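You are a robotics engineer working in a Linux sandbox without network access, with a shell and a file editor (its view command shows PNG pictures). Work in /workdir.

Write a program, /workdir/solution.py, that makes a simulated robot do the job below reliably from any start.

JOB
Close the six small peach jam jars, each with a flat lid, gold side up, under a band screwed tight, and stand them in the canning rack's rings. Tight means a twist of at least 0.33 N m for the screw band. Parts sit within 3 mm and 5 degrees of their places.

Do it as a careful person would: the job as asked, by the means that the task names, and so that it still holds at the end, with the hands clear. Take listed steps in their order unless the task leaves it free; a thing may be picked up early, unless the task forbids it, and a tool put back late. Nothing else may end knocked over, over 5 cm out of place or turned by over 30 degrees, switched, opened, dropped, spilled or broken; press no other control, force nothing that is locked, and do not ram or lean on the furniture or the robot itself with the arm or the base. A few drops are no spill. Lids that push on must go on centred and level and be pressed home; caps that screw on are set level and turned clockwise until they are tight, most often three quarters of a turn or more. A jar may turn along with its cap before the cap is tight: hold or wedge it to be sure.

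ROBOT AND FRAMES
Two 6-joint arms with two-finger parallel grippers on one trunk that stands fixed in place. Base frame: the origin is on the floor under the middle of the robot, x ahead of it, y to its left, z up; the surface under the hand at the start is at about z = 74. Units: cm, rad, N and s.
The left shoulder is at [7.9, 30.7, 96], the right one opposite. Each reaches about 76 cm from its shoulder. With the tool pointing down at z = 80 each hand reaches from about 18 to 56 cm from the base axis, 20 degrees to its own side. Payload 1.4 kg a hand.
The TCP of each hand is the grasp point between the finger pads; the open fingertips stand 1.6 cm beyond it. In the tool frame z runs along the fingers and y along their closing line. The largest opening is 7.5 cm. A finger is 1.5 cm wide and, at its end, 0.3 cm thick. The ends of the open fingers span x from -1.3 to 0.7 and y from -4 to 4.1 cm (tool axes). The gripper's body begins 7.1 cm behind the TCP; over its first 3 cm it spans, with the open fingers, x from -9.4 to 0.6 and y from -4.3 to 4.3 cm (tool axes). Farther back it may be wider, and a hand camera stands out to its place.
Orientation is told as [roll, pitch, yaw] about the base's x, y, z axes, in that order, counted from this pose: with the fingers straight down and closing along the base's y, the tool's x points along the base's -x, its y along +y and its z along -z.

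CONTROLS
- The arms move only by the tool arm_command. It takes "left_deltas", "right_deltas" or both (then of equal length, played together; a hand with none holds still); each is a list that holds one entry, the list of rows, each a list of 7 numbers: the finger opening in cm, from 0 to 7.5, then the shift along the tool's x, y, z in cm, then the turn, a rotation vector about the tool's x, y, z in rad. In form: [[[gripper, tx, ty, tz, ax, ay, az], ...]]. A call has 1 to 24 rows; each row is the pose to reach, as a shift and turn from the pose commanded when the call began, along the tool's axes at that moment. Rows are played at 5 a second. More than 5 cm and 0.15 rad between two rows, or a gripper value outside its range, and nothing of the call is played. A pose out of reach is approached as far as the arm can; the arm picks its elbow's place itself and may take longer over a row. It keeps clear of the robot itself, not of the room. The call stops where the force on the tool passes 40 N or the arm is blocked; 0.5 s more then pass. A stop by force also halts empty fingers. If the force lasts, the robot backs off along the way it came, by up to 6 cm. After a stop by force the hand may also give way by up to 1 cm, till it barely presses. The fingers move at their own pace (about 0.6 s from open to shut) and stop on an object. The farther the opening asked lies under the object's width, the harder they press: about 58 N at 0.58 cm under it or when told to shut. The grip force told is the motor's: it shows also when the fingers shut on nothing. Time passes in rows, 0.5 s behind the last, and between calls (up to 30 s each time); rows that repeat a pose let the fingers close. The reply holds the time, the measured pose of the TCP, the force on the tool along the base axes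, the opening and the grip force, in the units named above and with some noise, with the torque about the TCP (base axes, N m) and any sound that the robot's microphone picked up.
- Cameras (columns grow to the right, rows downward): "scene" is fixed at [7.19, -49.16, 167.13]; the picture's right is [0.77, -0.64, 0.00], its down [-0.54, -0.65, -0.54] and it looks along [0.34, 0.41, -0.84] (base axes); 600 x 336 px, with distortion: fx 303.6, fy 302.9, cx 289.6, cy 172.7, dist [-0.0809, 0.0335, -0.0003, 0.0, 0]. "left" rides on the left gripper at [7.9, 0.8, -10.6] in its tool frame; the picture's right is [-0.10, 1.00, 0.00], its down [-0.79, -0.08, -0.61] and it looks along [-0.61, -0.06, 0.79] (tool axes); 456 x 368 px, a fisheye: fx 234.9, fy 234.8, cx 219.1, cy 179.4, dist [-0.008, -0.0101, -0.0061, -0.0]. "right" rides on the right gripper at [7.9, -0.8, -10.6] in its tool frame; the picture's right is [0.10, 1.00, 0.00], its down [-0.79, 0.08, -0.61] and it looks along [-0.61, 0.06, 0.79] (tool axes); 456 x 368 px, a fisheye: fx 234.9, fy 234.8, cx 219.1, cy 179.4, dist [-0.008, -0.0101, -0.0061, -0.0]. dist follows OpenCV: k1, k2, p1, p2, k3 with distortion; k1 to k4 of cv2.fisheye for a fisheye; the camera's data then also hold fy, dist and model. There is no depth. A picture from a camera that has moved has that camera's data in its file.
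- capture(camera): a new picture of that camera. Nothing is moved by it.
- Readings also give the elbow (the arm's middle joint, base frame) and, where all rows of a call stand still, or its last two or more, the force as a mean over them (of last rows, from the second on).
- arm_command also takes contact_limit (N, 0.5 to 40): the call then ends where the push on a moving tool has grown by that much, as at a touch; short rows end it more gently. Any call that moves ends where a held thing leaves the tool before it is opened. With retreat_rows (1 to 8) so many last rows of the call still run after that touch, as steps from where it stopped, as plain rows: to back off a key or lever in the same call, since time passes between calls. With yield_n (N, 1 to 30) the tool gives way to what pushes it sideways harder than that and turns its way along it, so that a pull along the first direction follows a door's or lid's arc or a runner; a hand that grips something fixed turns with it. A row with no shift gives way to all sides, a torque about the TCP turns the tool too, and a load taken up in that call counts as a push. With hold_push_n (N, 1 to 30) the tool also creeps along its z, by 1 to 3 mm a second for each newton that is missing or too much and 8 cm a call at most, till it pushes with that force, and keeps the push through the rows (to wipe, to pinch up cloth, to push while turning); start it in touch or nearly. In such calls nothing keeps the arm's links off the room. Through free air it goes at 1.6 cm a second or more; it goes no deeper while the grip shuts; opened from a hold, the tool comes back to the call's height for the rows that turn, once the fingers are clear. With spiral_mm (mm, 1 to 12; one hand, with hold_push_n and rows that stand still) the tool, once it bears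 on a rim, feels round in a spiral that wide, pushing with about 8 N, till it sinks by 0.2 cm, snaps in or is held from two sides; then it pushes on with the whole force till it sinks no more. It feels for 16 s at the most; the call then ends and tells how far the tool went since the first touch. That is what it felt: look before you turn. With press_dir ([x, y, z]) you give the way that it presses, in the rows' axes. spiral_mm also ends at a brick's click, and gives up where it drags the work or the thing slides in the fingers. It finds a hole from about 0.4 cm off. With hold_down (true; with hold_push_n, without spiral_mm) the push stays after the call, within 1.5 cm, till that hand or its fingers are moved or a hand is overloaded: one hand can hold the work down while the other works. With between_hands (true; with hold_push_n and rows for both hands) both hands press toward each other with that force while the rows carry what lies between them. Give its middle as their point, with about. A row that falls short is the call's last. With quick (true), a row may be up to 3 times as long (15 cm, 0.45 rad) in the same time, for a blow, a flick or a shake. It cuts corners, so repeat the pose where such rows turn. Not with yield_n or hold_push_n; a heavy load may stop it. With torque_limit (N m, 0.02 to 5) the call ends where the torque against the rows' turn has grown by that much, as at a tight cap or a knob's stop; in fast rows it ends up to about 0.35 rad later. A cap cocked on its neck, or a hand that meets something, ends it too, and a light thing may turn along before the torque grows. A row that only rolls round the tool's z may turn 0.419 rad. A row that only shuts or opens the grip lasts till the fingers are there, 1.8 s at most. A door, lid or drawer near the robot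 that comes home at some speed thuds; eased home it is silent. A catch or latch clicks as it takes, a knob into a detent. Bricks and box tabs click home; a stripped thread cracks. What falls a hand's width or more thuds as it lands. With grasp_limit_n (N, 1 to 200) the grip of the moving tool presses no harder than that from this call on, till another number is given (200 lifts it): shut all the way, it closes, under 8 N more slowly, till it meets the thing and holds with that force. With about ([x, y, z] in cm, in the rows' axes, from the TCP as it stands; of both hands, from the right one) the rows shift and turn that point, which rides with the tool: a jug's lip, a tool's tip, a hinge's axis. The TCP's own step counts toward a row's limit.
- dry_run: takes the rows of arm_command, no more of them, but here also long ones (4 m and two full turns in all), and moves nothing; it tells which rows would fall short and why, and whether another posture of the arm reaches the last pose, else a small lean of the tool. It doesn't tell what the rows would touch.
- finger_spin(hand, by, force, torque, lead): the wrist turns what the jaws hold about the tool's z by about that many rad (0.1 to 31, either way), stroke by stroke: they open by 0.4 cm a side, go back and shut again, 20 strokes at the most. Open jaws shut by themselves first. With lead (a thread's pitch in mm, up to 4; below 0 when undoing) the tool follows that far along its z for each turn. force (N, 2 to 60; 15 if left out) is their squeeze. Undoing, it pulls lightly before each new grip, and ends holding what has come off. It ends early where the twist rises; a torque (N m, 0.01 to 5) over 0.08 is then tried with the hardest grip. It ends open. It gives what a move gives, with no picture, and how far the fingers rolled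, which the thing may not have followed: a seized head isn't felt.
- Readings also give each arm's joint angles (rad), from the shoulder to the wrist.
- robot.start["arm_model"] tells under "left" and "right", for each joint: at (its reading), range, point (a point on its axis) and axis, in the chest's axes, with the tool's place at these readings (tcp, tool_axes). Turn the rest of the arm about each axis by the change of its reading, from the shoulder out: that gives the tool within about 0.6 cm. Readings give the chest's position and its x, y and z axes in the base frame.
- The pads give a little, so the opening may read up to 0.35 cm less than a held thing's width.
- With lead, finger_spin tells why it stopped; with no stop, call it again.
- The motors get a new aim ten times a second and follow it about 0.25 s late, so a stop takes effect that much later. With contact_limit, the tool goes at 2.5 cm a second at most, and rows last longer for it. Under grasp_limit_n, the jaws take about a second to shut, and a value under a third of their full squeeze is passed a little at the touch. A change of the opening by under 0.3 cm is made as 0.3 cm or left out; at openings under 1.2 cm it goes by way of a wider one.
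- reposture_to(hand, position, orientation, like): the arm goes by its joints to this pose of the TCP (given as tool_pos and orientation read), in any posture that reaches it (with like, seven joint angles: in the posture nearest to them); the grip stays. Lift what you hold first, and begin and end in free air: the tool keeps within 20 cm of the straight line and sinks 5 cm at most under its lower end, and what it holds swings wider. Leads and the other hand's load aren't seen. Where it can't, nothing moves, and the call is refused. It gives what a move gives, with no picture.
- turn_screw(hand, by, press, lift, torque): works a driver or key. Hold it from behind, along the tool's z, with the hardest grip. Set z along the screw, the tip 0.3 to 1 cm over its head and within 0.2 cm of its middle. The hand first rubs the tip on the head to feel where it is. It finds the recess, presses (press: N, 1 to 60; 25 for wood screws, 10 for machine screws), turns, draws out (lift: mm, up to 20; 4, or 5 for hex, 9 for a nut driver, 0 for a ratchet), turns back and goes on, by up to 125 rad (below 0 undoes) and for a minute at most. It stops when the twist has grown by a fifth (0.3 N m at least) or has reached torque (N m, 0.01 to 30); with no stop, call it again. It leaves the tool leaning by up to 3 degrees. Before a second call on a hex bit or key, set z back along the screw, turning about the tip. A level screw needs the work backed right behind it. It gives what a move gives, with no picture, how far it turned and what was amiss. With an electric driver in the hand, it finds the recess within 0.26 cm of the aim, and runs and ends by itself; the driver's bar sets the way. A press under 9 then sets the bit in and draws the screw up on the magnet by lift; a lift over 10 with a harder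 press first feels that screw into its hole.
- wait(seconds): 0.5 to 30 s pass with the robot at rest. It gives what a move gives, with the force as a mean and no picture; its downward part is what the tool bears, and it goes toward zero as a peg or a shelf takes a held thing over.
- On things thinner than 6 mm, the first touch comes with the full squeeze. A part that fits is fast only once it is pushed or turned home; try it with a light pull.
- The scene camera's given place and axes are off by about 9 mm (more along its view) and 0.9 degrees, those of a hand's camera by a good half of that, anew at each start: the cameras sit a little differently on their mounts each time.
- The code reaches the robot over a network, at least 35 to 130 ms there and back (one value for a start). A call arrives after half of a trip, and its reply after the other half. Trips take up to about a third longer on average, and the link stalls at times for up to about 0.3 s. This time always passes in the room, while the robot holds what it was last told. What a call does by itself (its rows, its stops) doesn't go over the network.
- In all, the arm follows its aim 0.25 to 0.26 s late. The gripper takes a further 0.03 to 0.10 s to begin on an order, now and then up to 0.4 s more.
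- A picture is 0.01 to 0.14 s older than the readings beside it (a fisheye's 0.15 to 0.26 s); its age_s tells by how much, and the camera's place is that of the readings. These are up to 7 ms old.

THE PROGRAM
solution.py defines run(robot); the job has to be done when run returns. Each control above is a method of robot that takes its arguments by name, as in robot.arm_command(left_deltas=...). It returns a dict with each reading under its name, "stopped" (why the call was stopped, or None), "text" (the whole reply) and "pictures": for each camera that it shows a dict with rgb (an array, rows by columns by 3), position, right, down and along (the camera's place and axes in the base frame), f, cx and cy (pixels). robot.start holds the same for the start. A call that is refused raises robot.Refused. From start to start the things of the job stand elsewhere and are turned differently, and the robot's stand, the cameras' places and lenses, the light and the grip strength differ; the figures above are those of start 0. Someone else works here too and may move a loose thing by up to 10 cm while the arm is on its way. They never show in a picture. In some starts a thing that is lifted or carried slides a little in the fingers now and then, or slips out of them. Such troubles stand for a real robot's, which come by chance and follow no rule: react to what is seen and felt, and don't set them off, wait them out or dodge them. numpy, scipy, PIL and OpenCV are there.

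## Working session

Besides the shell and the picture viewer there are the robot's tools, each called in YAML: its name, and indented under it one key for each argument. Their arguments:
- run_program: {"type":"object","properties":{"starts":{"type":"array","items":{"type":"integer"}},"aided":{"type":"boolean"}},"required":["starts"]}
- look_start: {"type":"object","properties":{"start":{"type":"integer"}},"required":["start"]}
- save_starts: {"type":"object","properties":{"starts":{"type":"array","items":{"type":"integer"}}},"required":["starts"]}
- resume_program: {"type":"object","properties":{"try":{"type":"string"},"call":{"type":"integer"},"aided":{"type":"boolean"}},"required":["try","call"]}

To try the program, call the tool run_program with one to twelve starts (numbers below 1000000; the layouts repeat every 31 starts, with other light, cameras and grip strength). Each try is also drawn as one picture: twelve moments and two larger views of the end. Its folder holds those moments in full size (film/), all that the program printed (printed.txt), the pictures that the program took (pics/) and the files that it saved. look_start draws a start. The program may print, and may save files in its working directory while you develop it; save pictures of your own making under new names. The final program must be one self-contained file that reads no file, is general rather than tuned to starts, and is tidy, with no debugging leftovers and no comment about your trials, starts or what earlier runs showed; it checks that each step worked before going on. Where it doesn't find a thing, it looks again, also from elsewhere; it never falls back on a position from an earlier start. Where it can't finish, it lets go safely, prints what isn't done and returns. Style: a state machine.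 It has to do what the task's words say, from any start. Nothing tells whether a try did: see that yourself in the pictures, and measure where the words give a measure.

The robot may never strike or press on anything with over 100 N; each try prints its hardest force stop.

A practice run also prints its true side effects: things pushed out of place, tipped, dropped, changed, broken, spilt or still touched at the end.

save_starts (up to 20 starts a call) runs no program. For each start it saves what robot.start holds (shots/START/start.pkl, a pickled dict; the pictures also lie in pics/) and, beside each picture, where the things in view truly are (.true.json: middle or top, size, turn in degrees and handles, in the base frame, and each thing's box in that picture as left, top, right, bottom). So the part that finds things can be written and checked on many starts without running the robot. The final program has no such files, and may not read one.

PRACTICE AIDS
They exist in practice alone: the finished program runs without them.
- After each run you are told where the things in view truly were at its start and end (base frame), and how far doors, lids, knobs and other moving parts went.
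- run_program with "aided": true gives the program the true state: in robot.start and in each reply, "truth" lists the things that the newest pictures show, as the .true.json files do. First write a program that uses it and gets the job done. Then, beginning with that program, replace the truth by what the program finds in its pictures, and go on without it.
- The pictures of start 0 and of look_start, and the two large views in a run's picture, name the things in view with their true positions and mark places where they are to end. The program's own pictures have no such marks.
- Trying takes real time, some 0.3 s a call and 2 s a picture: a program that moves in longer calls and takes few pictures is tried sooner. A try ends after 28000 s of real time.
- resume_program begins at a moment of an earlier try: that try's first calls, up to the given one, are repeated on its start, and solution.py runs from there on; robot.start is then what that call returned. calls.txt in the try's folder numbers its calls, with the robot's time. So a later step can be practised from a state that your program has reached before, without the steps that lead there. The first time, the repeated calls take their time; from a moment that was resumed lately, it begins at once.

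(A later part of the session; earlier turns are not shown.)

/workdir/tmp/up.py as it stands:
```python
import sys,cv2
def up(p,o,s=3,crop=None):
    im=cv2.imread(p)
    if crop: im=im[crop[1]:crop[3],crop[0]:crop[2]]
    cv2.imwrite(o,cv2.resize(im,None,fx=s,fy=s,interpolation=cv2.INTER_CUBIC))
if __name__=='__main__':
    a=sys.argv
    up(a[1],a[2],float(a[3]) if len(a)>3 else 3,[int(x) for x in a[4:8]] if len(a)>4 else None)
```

View /workdir/tmp/a.png

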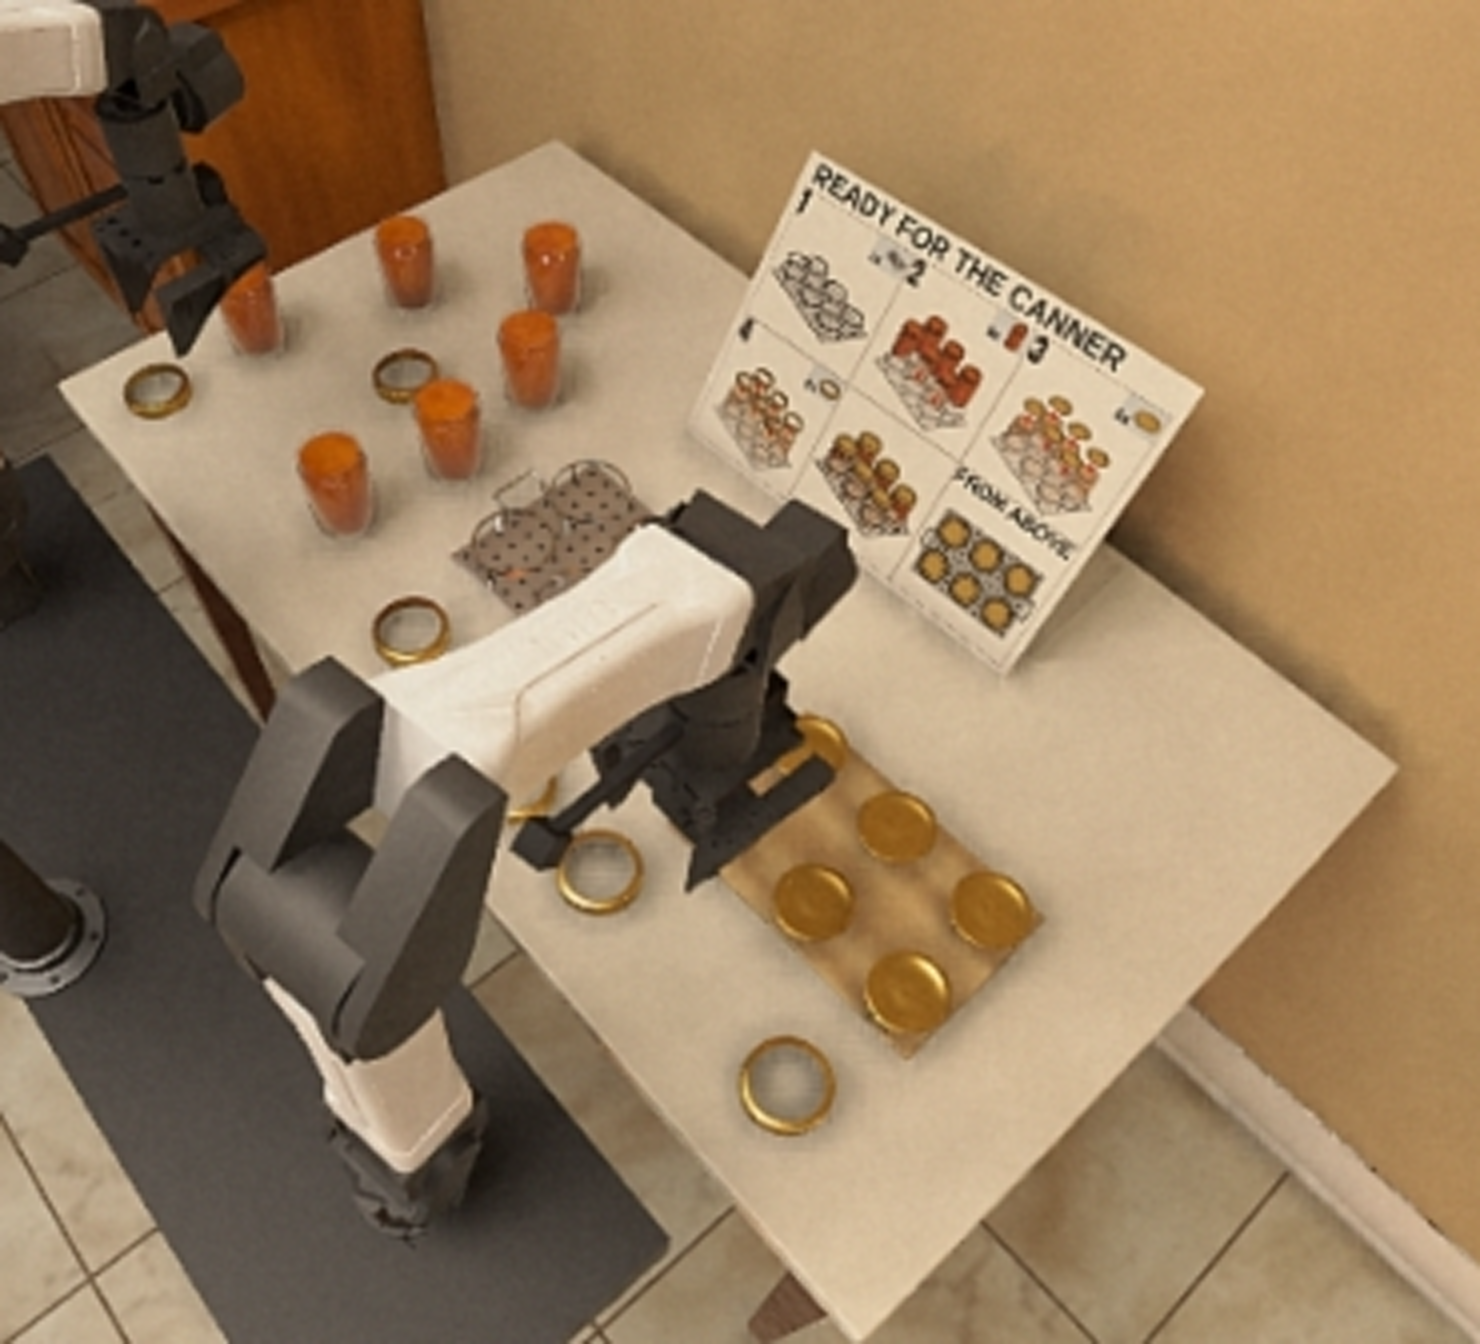

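View /workdir/tmp/b.png

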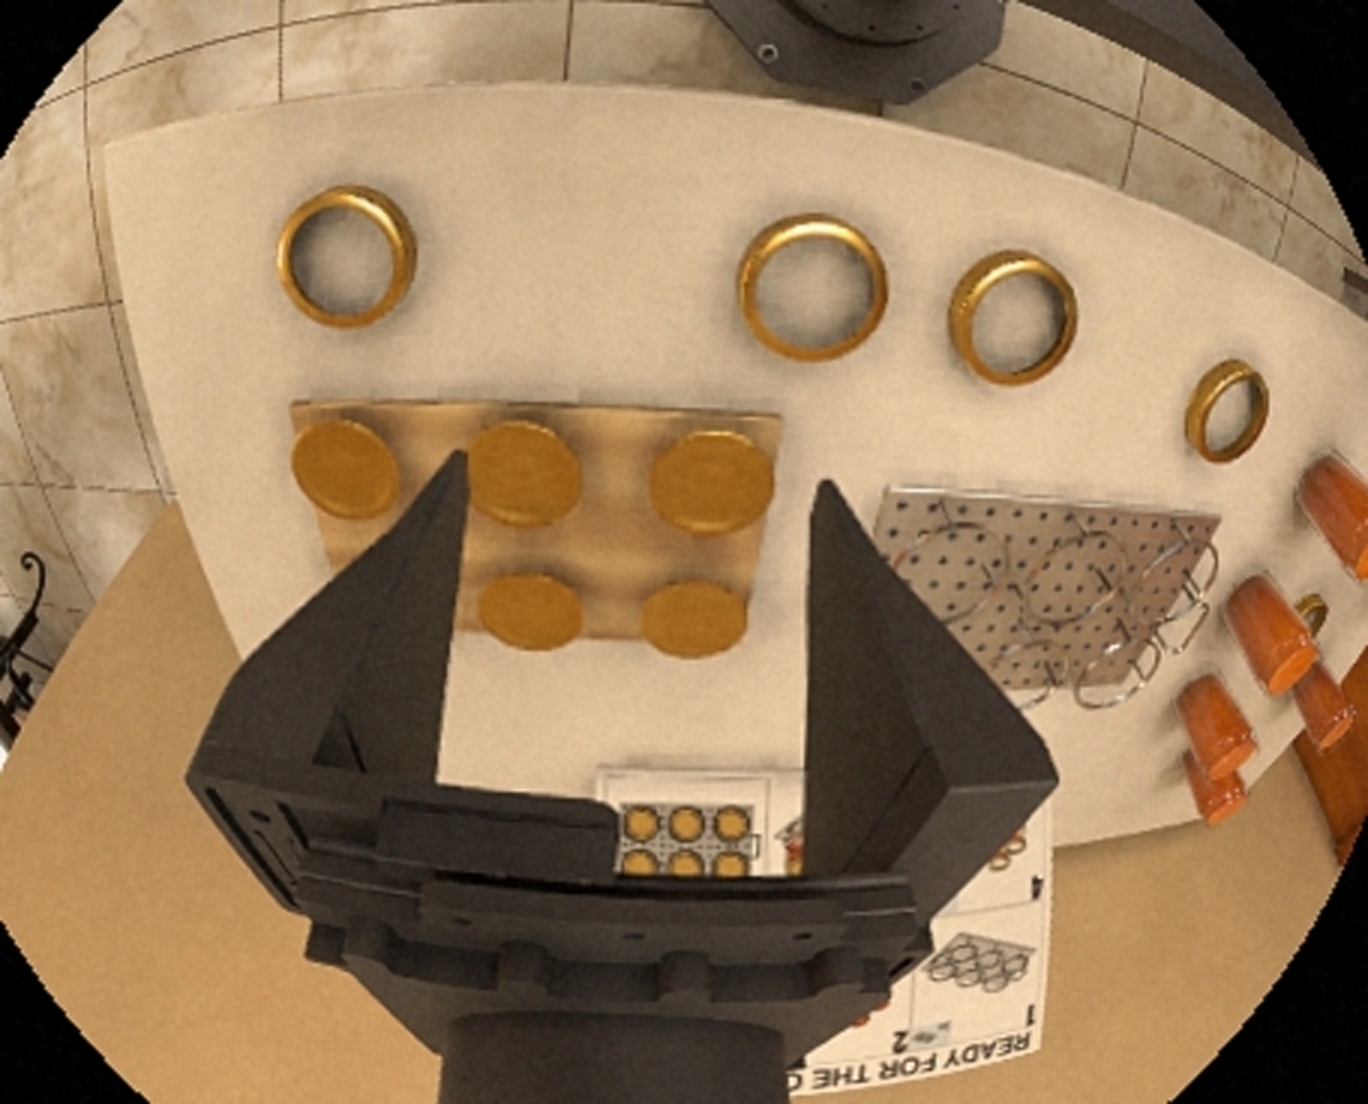

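View /workdir/tmp/c.png

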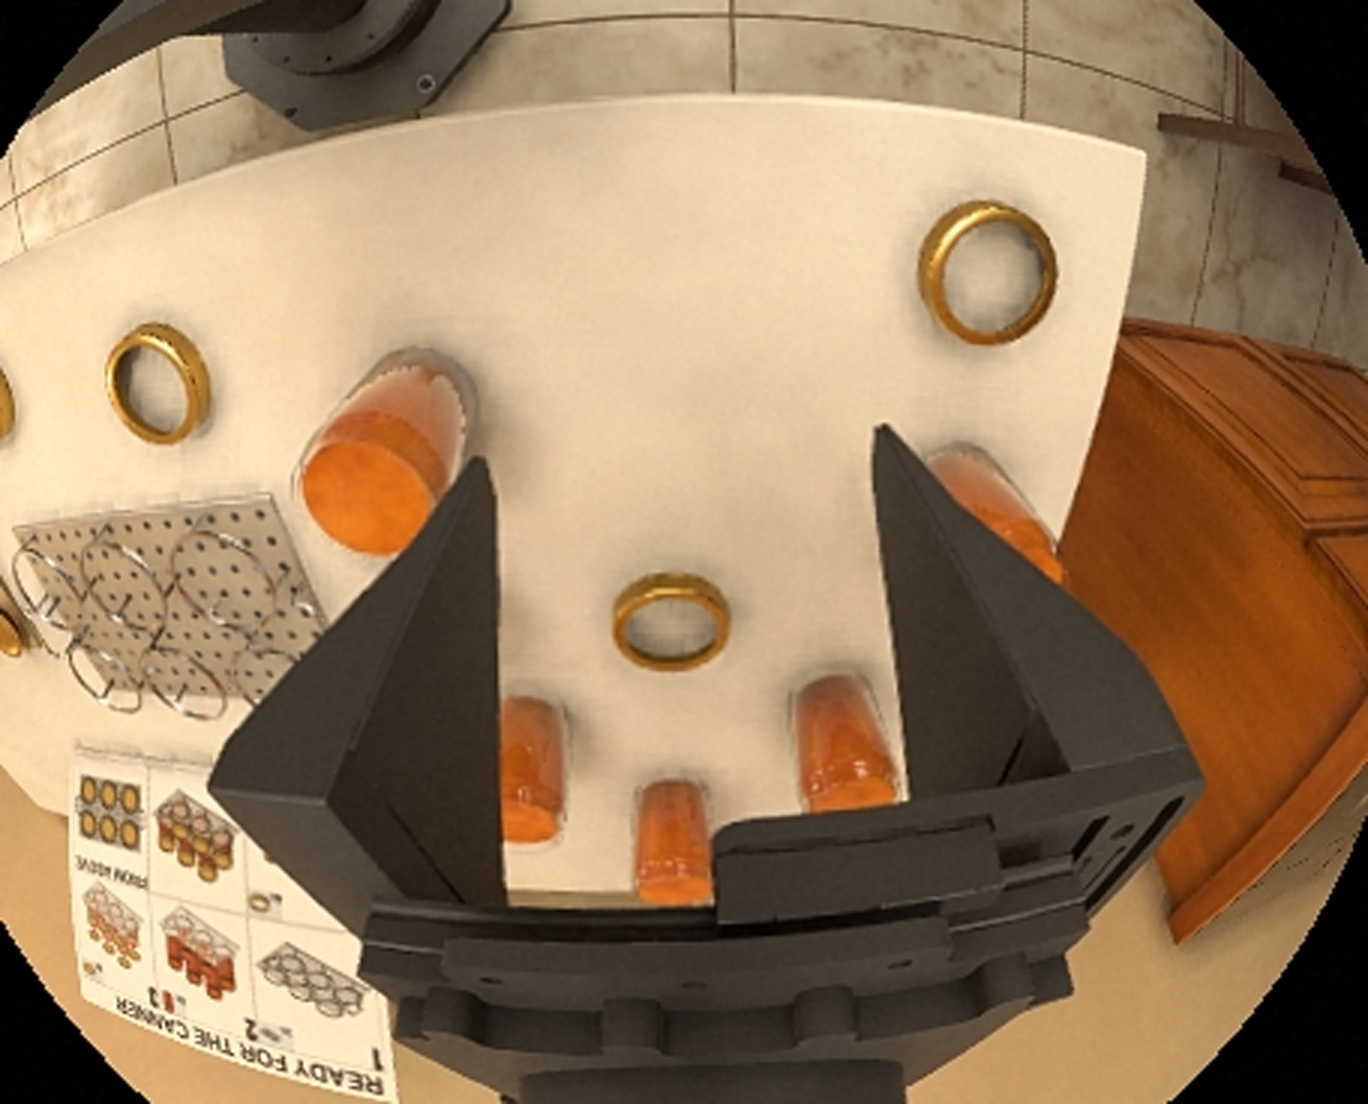

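```bash
cd /workdir; cat > solution.py <<'E'
import numpy as np, os, time, pickle
from scipy.spatial.transform import Rotation as Rot
R0=np.diag([-1.,1,-1])
def pose(r,h):
    return np.array(r[h+'_tool_pos']), Rot.from_euler('xyz',r[h+'_orientation']).as_matrix()@R0
def run(robot):
    print(os.getcwd(), os.listdir('.'), [a for a in dir(robot) if not a.startswith('_')])
    print(robot.start.keys())
    print(robot.start.get('truth'))
    last=[robot.start]
    cmd={h:pose(robot.start,h) for h in ('left','right')}
    def go(h,p,rpy=(0,0,0),g=7.5,hold=2):
        R=Rot.from_euler('xyz',rpy).as_matrix()@R0
        p0,Rc=cmd[h]
        d=Rc.T@(np.array(p)-p0); w=Rot.from_matrix(Rc.T@R).as_rotvec()
        n=max(1,int(np.ceil(max(np.linalg.norm(d)/3,np.linalg.norm(w)/0.13))))
        rows=[[g,*(d*min(1,k/n)),*(w*min(1,k/n))] for k in range(1,n+1+hold)]
        t=time.time()
        r=robot.arm_command(**{h+'_deltas':[[[float(x) for x in row] for row in rows]]})
        cmd[h]=(np.array(p,float),R); last[0]=r
        print('GO',h,p,rpy,'->',r[h+'_tool_pos'],r[h+'_orientation'],r[h+'_contact_force'],r['stopped'],list(r['pictures']),round(time.time()-t,2))
        return r
    def cap(c):
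        t=time.time(); r=robot.capture(camera=c); print('cap',c,round(time.time()-t,2),r.get('time')); return r
    r=go('right',(31.6,-17.4,88)); print(r['text']); print(r.keys())
    r=cap('right'); print(r['text']); print(r.keys()); print(r.get('truth'))
    go('right',(31.6,-17.4,80)); cap('right')
    go('right',(31.6,-17.4,85))
    go('right',(42.4,-21,85)); go('right',(42.4,-21,80)); cap('right')
    go('right',(42.4,-21,92)); go('right',(48,0,88)); cap('right')
    go('right',(48,0,82)); cap('right')
    go('right',(50,0,95)); go('right',(58,-5,92),(0,-0.6,0)); cap('right')
    go('right',(35,-30,95))
    go('left',(37,28.5,94)); cap('left')
    go('left',(37,28.5,88)); cap('left')
    go('left',(37,28.5,95)); go('left',(30,45,95)); cap('scene')
    print(robot.dry_run(left_deltas=[[[7.5,-60,0,0,0,0,0]]])['text'])
    print(robot.wait(seconds=0.5)['text'])
E
```

```text
(no output)
```

run_program:
  starts: [0]
  aided: true

```text
start 0: the program ran to its end; ended at 30 s after 26 calls; force stops 0; side effects: none; picture: runs/003_start0/film.png
truly, at the start (base frame, cm): canning rack middle [51.3, 3.7, 75.6], turned -88.0 degrees; small peach jam jar middle [43.5, 56.7, 78.9], turned 111.0 degrees; flat jam lid middle [42.4, -21.0, 76.0], turned -178.0 degrees; small peach jam jar middle [72.5, 40.2, 78.9], turned -143.0 degrees; flat jam lid middle [42.7, -31.0, 76.0], turned -178.0 degrees; small peach jam jar middle [37.0, 28.5, 78.9], turned 84.0 degrees; flat jam lid middle [43.0, -41.0, 76.0], turned -178.0 degrees; small peach jam jar middle [60.8, 51.6, 78.9], turned 48.0 degrees; flat jam lid middle [52.4, -20.7, 76.0], turned -178.0 degrees; small peach jam jar middle [49.4, 27.3, 78.9], turned 119.0 degrees; flat jam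 lid middle [52.7, -30.7, 76.0], turned -178.0 degrees; small peach jam jar middle [61.7, 30.3, 78.9], turned -105.0 degrees; flat jam lid middle [53.0, -40.7, 76.0], turned -178.0 degrees; screw band middle [31.4, -6.5, 74.8], turned 176.0 degrees; screw band middle [52.5, 40.7, 74.8], turned 164.0 degrees; screw band middle [31.6, -17.4, 74.8], turned 177.0 degrees
truly, at the end (base frame, cm): canning rack middle [51.3, 3.7, 75.6], turned -88.0 degrees; small peach jam jar middle [43.5, 56.7, 78.9], turned 111.0 degrees; flat jam lid middle [42.4, -21.0, 76.0], turned -178.0 degrees; small peach jam jar middle [72.5, 40.2, 78.9], turned -143.0 degrees; flat jam lid middle [42.7, -31.0, 76.0], turned -178.0 degrees; small peach jam jar middle [37.0, 28.5, 78.9], turned 84.0 degrees; flat jam lid middle [43.0, -41.0, 76.0], turned -178.0 degrees; small peach jam jar middle [60.8, 51.6, 78.9], turned 48.0 degrees; flat jam lid middle [52.4, -20.7, 76.0], turned -178.0 degrees; small peach jam jar middle [49.4, 27.3, 78.9], turned 119.0 degrees; flat jam lid middle [52.7, -30.7, 76.0], turned -178.0 degrees; small peach jam jar middle [61.7, 30.3, 78.9], turned -105.0 degrees; flat jam lid middle [53.0, -40.7, 76.0], turned -178.0 degrees; screw band middle [31.4, -6.5, 74.8], turned 176.0 degrees; screw band middle [52.5, 40.7, 74.8], turned 164.0 degrees; screw band middle [28.6, -23.2, 74.8], turned 180.0 degrees
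7, -17.41, 84.81] [0.003, 0.009, -0.002] [0.4, 0.6, 1.0] None [] 0.96
GO right (42.4, -21, 85) (0, 0, 0) -> [42.26, -20.83, 84.77] [0.005, -0.002, -0.002] [-1.5, -0.2, -0.6] None [] 1.33
GO right (42.4, -21, 80) (0, 0, 0) -> [42.38, -20.7, 80.1] [0.005, -0.003, 0.0] [0.1, -1.1, 0.0] None [] 0.91
cap right 0.66 None
GO right (42.4, -21, 92) (0, 0, 0) -> [42.4, -20.8, 91.84] [0.001, 0.012, 0.0] [-0.3, 0.1, 0.1] None [] 1.14
GO right (48, 0, 88) (0, 0, 0) -> [46.09, -6.17, 89.35] [0.009, -0.012, 0.004] [-2.8, -1.9, -0.3] None [] 1.34
cap right 0.75 None
GO right (48, 0, 82) (0, 0, 0) -> [46.15, -6.09, 83.2] [0.009, -0.009, 0.004] [0.6, -0.2, 0.9] None [] 0.96
cap right 0.64 None
GO right (50, 0, 95) (0, 0, 0) -> [46.52, -6.09, 88.07] [0.009, -0.007, -0.002] [3.7, 1.9, -0.4] None [] 0.89
GO right (58, -5, 92) (0, -0.6, 0) -> [54.52, -11.12, 84.75] [0.007, -0.602, -0.002] [0.6, 0.1, 0.3] None [] 1.25
cap right 0.99 None
GO right (35, -30, 95) (0, 0, 0) -> [31.93, -36.31, 87.79] [0.007, -0.014, -0.004] [-0.4, -0.3, 0.4] None [] 2.03
GO left (37, 28.5, 94) (0, 0, 0) -> [36.88, 28.49, 94.05] [0.002, -0.001, -0.002] [-1.4, 0.1, -0.3] None [] 1.26
cap left 0.81 None
GO left (37, 28.5, 88) (0, 0, 0) -> [37.33, 28.6, 88.36] [0.002, -0.004, 0.002] [-0.4, 0.9, 1.0] None [] 0.95
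cap left 0.63 None
GO left (37, 28.5, 95) (0, 0, 0) -> [37.03, 28.51, 94.83] [0.004, 0.009, 0.0] [-0.7, 0.9, -1.1] None [] 1.12
GO left (30, 45, 95) (0, 0, 0) -> [29.73, 44.91, 95.01] [0.005, 0.009, 0.002] [0.2, 0.4, 0.7] None [] 1.5
cap scene 0.68 None
left hand would fall short: row 1 (row 1: joint 4 at its end (1 is at the shoulder); short by 44.4 cm and 0.0 rad; no clear posture reaches the last pose from here)
time: 29.6
left_tool_pos: [29.73, 44.91, 95.01]
left_orientation: [0.005, 0.009, 0.002]
left_contact_force: [0.8, -0.5, 0.3]
left_mean force: [0.64, 0.43, -0.01]
left_wrist_torque: [0.03, 0.03, 0.0]
left_finger_gap: 7.5
left_gripper_force: 0.0
left_joint angles: [-0.483, 0.187, 0.0, 1.742, 1.218, 1.58, -0.482]
left_elbow: [12.1, 33.2, 121.91]
right_tool_pos: [31.91, -36.3, 87.79]
right_orientation: [0.007, -0.012, -0.004]
right_contact_force: [0.4, -0.2, 0.2]
right_mean force: [0.36, 0.02, -0.32]
right_wrist_torque: [0.01, 0.02, -0.03]
right_finger_gap: 7.5
right_gripper_force: 0.0
right_joint angles: [-0.209, 0.209, 0.0, 2.005, 0.915, 1.562, -0.208]
right_elbow: [13.29, -31.61, 121.79]
chest position: [0.01, -0.01, 96.0]
chest axes: [[1.0, 0.0, 0.0], [0.0, 1.0, 0.0], [0.0, 0.0, 1.0]]
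```

```bash
cd /workdir; ls -R runs/003_start0 | head -60; cut -c1-1500 runs/003_start0/printed.txt | head -90; cat runs/003_start0/calls.txt | cut -c1-200
```

```text
runs/003_start0:
calls.txt
film
film.png
pics
printed.txt
solution.py

runs/003_start0/film:
00_0s.png
01_5s.png
02_5s.png
03_10s.png
04_17s.png
05_17s.png
06_23s.png
07_23s.png
08_28s.png
09_28s.png
10_28s.png
11_30s.png

runs/003_start0/pics:
000_left.json
000_left.png
000_right.json
000_right.png
000_scene.json
000_scene.png
002_right.json
002_right.png
004_right.json
004_right.png
009_right.json
009_right.png
013_right.json
013_right.png
015_right.json
015_right.png
019_right.json
019_right.png
023_left.json
023_left.png
025_left.json
025_left.png
029_scene.json
029_scene.png
/workdir/runs/003_start0 ['.link', 'solution.py', 'printed.txt', 'pics'] ['Refused', 'start']
dict_keys(['stopped', 'text', 'time', 'left_tool_pos', 'left_orientation', 'left_contact_force', 'left_wrist_torque', 'left_finger_gap', 'left_gripper_force', 'left_joint angles', 'left_elbow', 'right_tool_pos', 'right_orientation', 'right_contact_force', 'right_wrist_torque', 'right_finger_gap', 'right_gripper_force', 'right_joint angles', 'right_elbow', 'chest position', 'chest axes', 'truth', 'pictures', 'arm_model'])
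[{'name': 'canning rack', 'centre': [51.3, 3.7, 75.6], 'size': [31.8, 18.4, 3.2], 'yaw': -88.0, 'tilt': 0, 'foot_top_z': [74.0, 77.2]}, {'name': 'small peach jam jar', 'centre': [43.5, 56.7, 78.9], 'size': [6.7, 6.7, 9.8], 'yaw': 111.0, 'tilt': 0, 'foot_top_z': [74.0, 83.8]}, {'name': 'flat jam lid', 'centre': [42.4, -21.0, 76.0], 'size': [6.7, 6.7, 0.4], 'yaw': -178.0, 'tilt': 0, 'foot_top_z': [75.8, 76.2]}, {'name': 'small peach jam jar', 'centre': [72.5, 40.2, 78.9], 'size': [6.7, 6.7, 9.8], 'yaw': -143.0, 'tilt': 0, 'foot_top_z': [74.0, 83.8]}, {'name': 'flat jam lid', 'centre': [42.7, -31.0, 76.0], 'size': [6.7, 6.7, 0.4], 'yaw': -178.0, 'tilt': 0, 'foot_top_z': [75.8, 76.2]}, {'name': 'small peach jam jar', 'centre': [37.0, 28.5, 78.9], 'size': [6.7, 6.7, 9.8], 'yaw': 84.0, 'tilt': 0, 'foot_top_z': [74.0, 83.8]}, {'name': 'flat jam lid', 'centre': [43.0, -41.0, 76.0], 'size': [6.7, 6.7, 0.4], 'yaw': -178.0, 'tilt': 0, 'foot_top_z': [75.8, 76.2]}, {'name': 'small peach jam jar', 'centre': [60.8, 51.6, 78.9], 'size': [6.7, 6.7, 9.8], 'yaw': 48.0, 'tilt': 0, 'foot_top_z': [74.0, 83.8]}, {'name': 'flat jam lid', 'centre': [52.4, -20.7, 76.0], 'size': [6.7, 6.7, 0.4], 'yaw': -178.0, 'tilt': 0, 'foot_top_z': [75.8, 76.2]}, {'name': 'small peach jam jar', 'centre': [49.4, 27.3, 78.9], 'size': [6.7, 6.7, 9.8], 'yaw': 119.0, 'tilt': 0, 'foot_top_z': [74.0, 83.8]}, {'name': 'flat jam lid', 'centre': [52.7, -30.7, 76.0], 'size': [6.7, 6.7, 0.4], 'yaw': -178.0, 'tilt': 0, 'foot_top
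GO right (31.6, -17.4, 88) (0, 0, 0) -> [31.47, -17.4, 88.0] [0.007, 0.002, 0.002] [-0.5, -1.0, 0.4] None [] 1.18
time: 1.8
left_tool_pos: [29.56, 40.88, 95.28]
left_orientation: [0.016, 0.002, 0.002]
left_contact_force: [-0.2, 0.6, -0.1]
left_mean force: [0.07, -0.37, -0.11]
left_wrist_torque: [-0.01, -0.02, -0.04]
left_finger_gap: 7.5
left_gripper_force: 0.2
left_joint angles: [-0.363, 0.108, 0.0, 1.82, 1.21, 1.587, -0.361]
left_elbow: [10.5, 31.71, 122.2]
right_tool_pos: [31.47, -17.4, 88.0]
right_orientation: [0.007, 0.002, 0.002]
right_contact_force: [-0.5, -1.0, 0.4]
right_mean force: [-0.24, -0.06, 0.46]
right_wrist_torque: [0.01, 0.02, 0.0]
right_finger_gap: 7.5
right_gripper_force: 0.1
right_joint angles: [0.396, 0.269, 0.0, 1.925, 0.946, 1.564, 0.394]
right_elbow: [14.3, -26.5, 121.51]
right joints allow a turn about the tool's z of: [1.745, -2.618]
chest position: [0.01, -0.01, 96.0]
chest axes: [[1.0, 0.0, 0.0], [0.0, 1.0, 0.0], [0.0, 0.0, 1.0]]
dict_keys(['stopped', 'text', 'time', 'left_tool_pos', 'left_orientation', 'left_contact_force', 'left_mean force', 'left_wrist_torque', 'left_finger_gap', 'left_gripper_force', 'left_joint angles', 'left_elbow', 'right_tool_pos', 'right_orientation', 'right_contact_force', 'right_mean force', 'right_wrist_torque', 'right_finger_gap', 'right_gripper_force', 'right_joint angles', 'right_elbow', "right joints allow a turn about the tool's z of", 'chest position', 'chest axes', 'truth', 'pictures'])
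cap right 0.68 None
taken
dict_keys(['stopped', 'text', 'taken', 'truth', 'pictures'])
[{'name': 'canning rack', 'centre': [51.3, 3.7, 75.6], 'size': [31.8, 18.4, 3.2], 'yaw': -88.0, 'tilt': 0, 'foot_top_z': [74.0, 77.2]}, {'name': 'small peach jam jar', 'centre': [43.5, 56.7, 78.9], 'size': [6.7, 6.7, 9.8], 'yaw': 111.0, 'tilt': 0, 'foot_top_z': [74.0, 83.8]}, {'name': 'flat jam lid', 'centre': [42.4, -21.0, 76.0], 'size': [6.7, 6.7, 0.4], 'yaw': -178.0, 'tilt': 0, 'foot_top_z': [75.8, 76.2]}, {'name': 'small peach jam jar', 'centre': [72.5, 40.2, 78.9], 'size': [6.7, 6.7, 9.8], 'yaw': -143.0, 'tilt': 0, 'foot_top_z': [74.0, 83.8]}, {'name': 'flat jam lid', 'centre': [42.7, -31.0, 76.0], 'size': [6.7, 6.7, 0.4], 'yaw': -178.0, 'tilt': 0, 'foot_top_z': [75.8, 76.2]}, {'name': 'small peach jam jar', 'centre': [37.0, 28.5, 78.9], 'size': [6.7, 6.7, 9.8], 'yaw': 84.0, 'tilt': 0, 'foot_top_z': [74.0, 83.8]}, {'name': 'flat jam lid', 'centre': [43.0, -41.0, 76.0], 'size': [6.7, 6.7, 0.4], 'yaw': -178.0, 'tilt': 0, 'foot_top_z': [75.8, 76.2]}, {'name': 'small peach jam jar', 'centre': [60.8, 51.6, 78.9], 'size': [6.7, 6.7, 9.8], 'yaw': 48.0, 'tilt': 0, 'foot_top_z': [74.0, 83.8]}, {'name': 'flat jam lid', 'centre': [52.4, -20.7, 76.0], 'size': [6.7, 6.7, 0.4], 'yaw': -178.0, 'tilt': 0, 'foot_top_z': [75.8, 76.2]}, {'name': 'small peach jam jar', 'centre': [49.4, 27.3, 78.9], 'size': [6.7, 6.7, 9.8], 'yaw': 119.0, 'tilt': 0, 'foot_top_z': [74.0, 83.8]}, {'name': 'flat jam lid', 'centre': [52.7, -30.7, 76.0], 'size': [6.7, 6.7, 0.4], 'yaw': -178.0, 'tilt': 0, 'foot_top
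GO right (31.6, -17.4, 80) (0, 0, 0) -> [31.63, -17.35, 79.9] [0.007, -0.002, -0.002] [0.0, -0.1, 0.5] None [] 1.3
cap right 0.63 None
GO right (31.6, -17.4, 85) (0, 0, 0) -> [31.67, -17.41, 84.81] [0.003, 0.009, -0.002] [0.4, 0.6, 1.0] None [] 0.96
GO right (42.4, -21, 85) (0, 0, 0) -> [42.26, -20.83, 84.77] [0.005, -0.002, -0.002] [-1.5, -0.2, -0.6] None [] 1.33
GO right (42.4, -21, 80) (0, 0, 0) -> [42.38, -20.7, 80.1] [0.005, -0.003, 0.0] [0.1, -1.1, 0.0] None [] 0.91
cap right 0.66 None
GO right (42.4, -21, 92) (0, 0, 0) -> [42.4, -20.8, 91.84] [0.001, 0.012, 0.0] [-0.3, 0.1, 0.1] None [] 1.14
GO right (48, 0, 88) (0, 0, 0) -> [46.09, -6.17, 89.35] [0.009, -0.012, 0.004] [-2.8, -1.9, -0.3] None [] 1.34
cap right 0.75 None
GO right (48, 0, 82) (0, 0, 0) -> [46.15, -6.09, 83.2] [0.009, -0.009, 0.004] [0.6, -0.2, 0.9] None [] 0.96
cap right 0.64 None
GO right (50, 0, 95) (0, 0, 0) -> [46.52, -6.09, 88.07] [0.009, -0.007, -0.002] [3.7, 1.9, -0.4] None [] 0.89
GO right (58, -5, 92) (0, -0.6, 0) -> [54.52, -11.12, 84.75] [0.007, -0.602, -0.002] [0.6, 0.1, 0.3] None [] 1.25
cap right 0.99 None
GO right (35, -30, 95) (0, 0, 0) -> [31.93, -36.31, 87.79] [0.007, -0.014, -0.004] [-0.4, -0.3, 0.4] None [] 2.03
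GO left (37, 28.5, 94) (0, 0, 0) -> [36.88, 28.49, 94.05] [0.002, -0.001, -0.002] [-1.4, 0.1, -0.3] None [] 1.26
cap left 0.81 None
GO left (37, 28.5, 88) (0, 0, 0) -> [37.33, 28.6, 88.36] [0.002, -0.004, 0.002] [-0.4, 0.9, 1.0] None [] 0.95
cap left 0.63 None
GO left (37, 28.5, 95) (0, 0, 0) -> [37.03, 28.51, 94.83] [0.004, 0.009, 0.0] [-0.7, 0.9, -1.1] None [] 1.12
GO left (30, 45, 95) (0, 0, 0) -> [29.73, 44.91, 95.01] [0.005, 0.009, 0.002] [0.2, 0.4, 0.7] None [] 1.5
cap scene 0.68 None
left hand would fall short: row 1 (row 1: joint 4 at its end (1 is at the shoulder); short by 44.4 cm and 0.0 rad; no clear posture reaches the last pose from here)
time: 29.6
left_tool_pos: [29.73, 44.91, 95.01]
left_orientation: [0.005, 0.009, 0.002]
left_contact_force: [0.8, -0.5, 0.3]
left_mean force: [0.64, 0.43, -0.01]
left_wrist_torque: [0.03, 0.03, 0.0]
left_finger_gap: 7.5
left_gripper_force: 0.0
left_joint angles: [-0.483, 0.187, 0.0, 1.742, 1.218, 1.58, -0.482]
left_elbow: [12.1, 33.2, 121.91]
right_tool_pos: [31.91, -36.3, 87.79]
right_orientation: [0.007, -0.012, -0.004]
right_contact_force: [0.4, -0.2, 0.2]
right_mean force: [0.36, 0.02, -0.32]
right_wrist_torque: [0.01, 0.02, -0.03]
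right_finger_gap: 7.5
right_gripper_force: 0.0
right_joint angles: [-0.209, 0.209, 0.0, 2.005, 0.915, 1.562, -0.208]
right_elbow: [13.29, -31.61, 121.79]
chest position: [0.01, -0.01, 96.0]
chest axes: [[1.0, 0.0, 0.0], [0.0, 1.0, 0.0], [0.0, 0.0, 1.0]]
1 1.8 s arm_command
2 1.9 s capture
3 3.5 s arm_command
4 3.6 s capture
5 5.1 s arm_command
6 6.9 s arm_command
7 8.3 s arm_command
8 8.4 s capture
9 10.3 s arm_command
10 12.1 s arm_command
11 12.3 s capture
12 13.7 s arm_command
13 13.8 s capture
14 15.2 s arm_command
15 17.2 s arm_command
16 17.3 s capture
17 20.7 s arm_command
18 22.8 s arm_command
19 22.9 s capture
20 24.3 s arm_command
21 24.4 s capture
22 26.1 s arm_command
23 28.3 s arm_command
24 28.4 s capture
25 28.5 s dry_run
26 29.6 s wait
```

View /workdir/runs/003_start0/film.png

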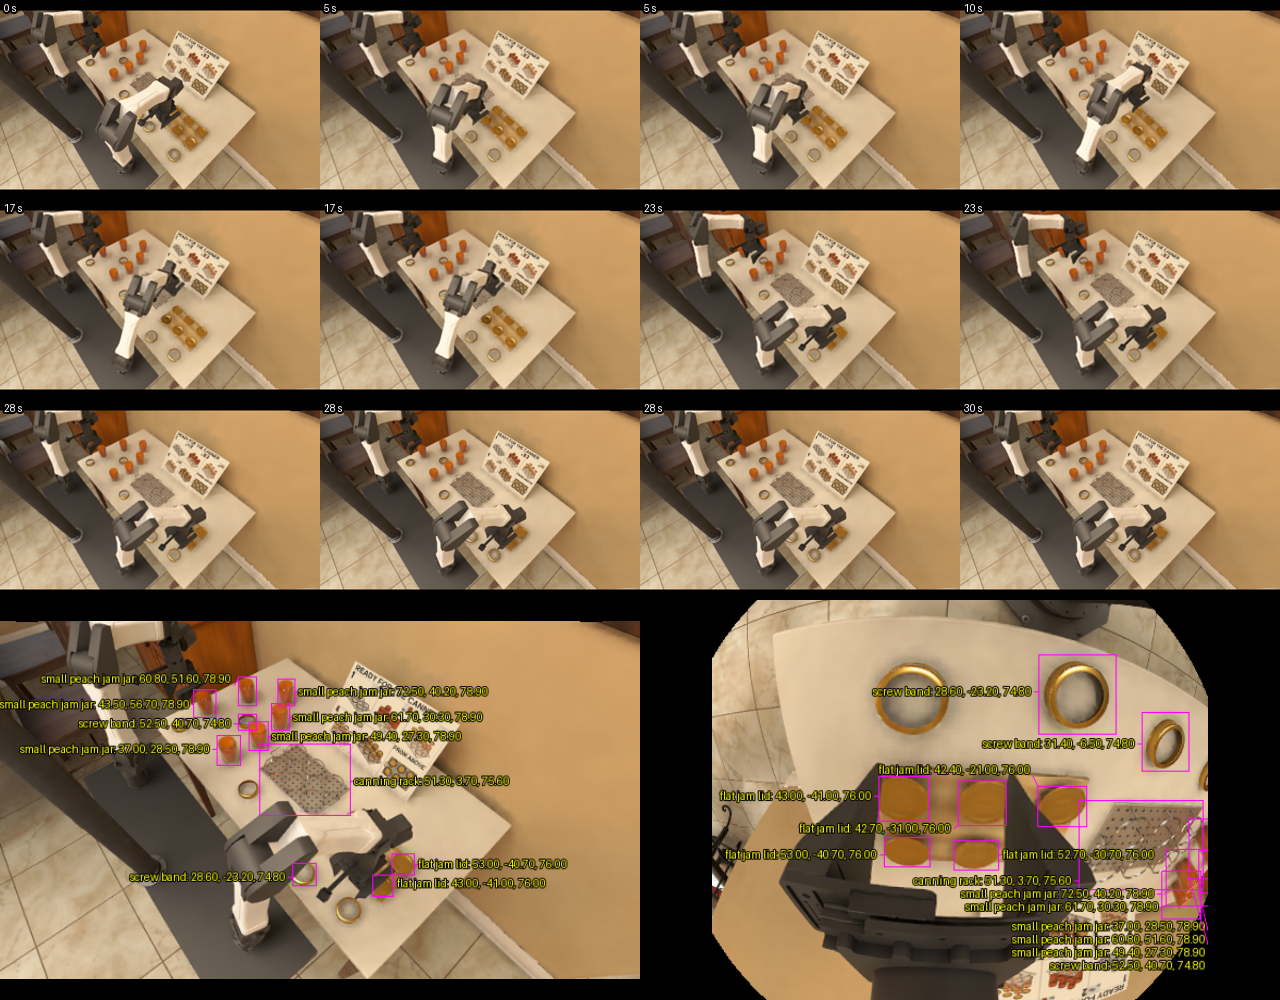

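```bash
cd /workdir; cat > tmp/mont.py <<'E'
import sys,cv2,numpy as np
def mont(paths,out,cols=2,s=1.5,crop=None):
    ims=[]
    for p in paths:
        im=cv2.imread(p) if isinstance(p,str) else p
        if crop: im=im[crop[1]:crop[3],crop[0]:crop[2]]
        im=cv2.resize(im,None,fx=s,fy=s,interpolation=cv2.INTER_CUBIC if s>1 else cv2.INTER_AREA)
        if isinstance(p,str): cv2.putText(im,p.split('/')[-1][:-4],(4,14),0,0.5,(0,255,0),1)
        ims.append(im)
    H=max(i.shape[0] for i in ims);W=max(i.shape[1] for i in ims)
    rows=(len(ims)+cols-1)//cols
    M=np.zeros((rows*H,cols*W,3),np.uint8)
    for k,i in enumerate(ims): M[k//cols*H:k//cols*H+i.shape[0],k%cols*W:k%cols*W+i.shape[1]]=i
    cv2.imwrite(out,M)
if __name__=='__main__':
    a=sys.argv
    crop=None
    if a[4].startswith('c='): crop=[int(x) for x in a.pop(4)[2:].split(',')]
    mont(a[4:],a[1],int(a[2]),float(a[3]),crop)
E
P=runs/003_start0/pics; python3 tmp/mont.py tmp/a.png 3 1.3 $P/004_right.png $P/009_right.png $P/015_right.png $P/019_right.png $P/023_left.png $P/025_left.png; python3 tmp/up.py $P/025_left.png tmp/b.png 4 80 60 360 320
```

```text
(no output)
```

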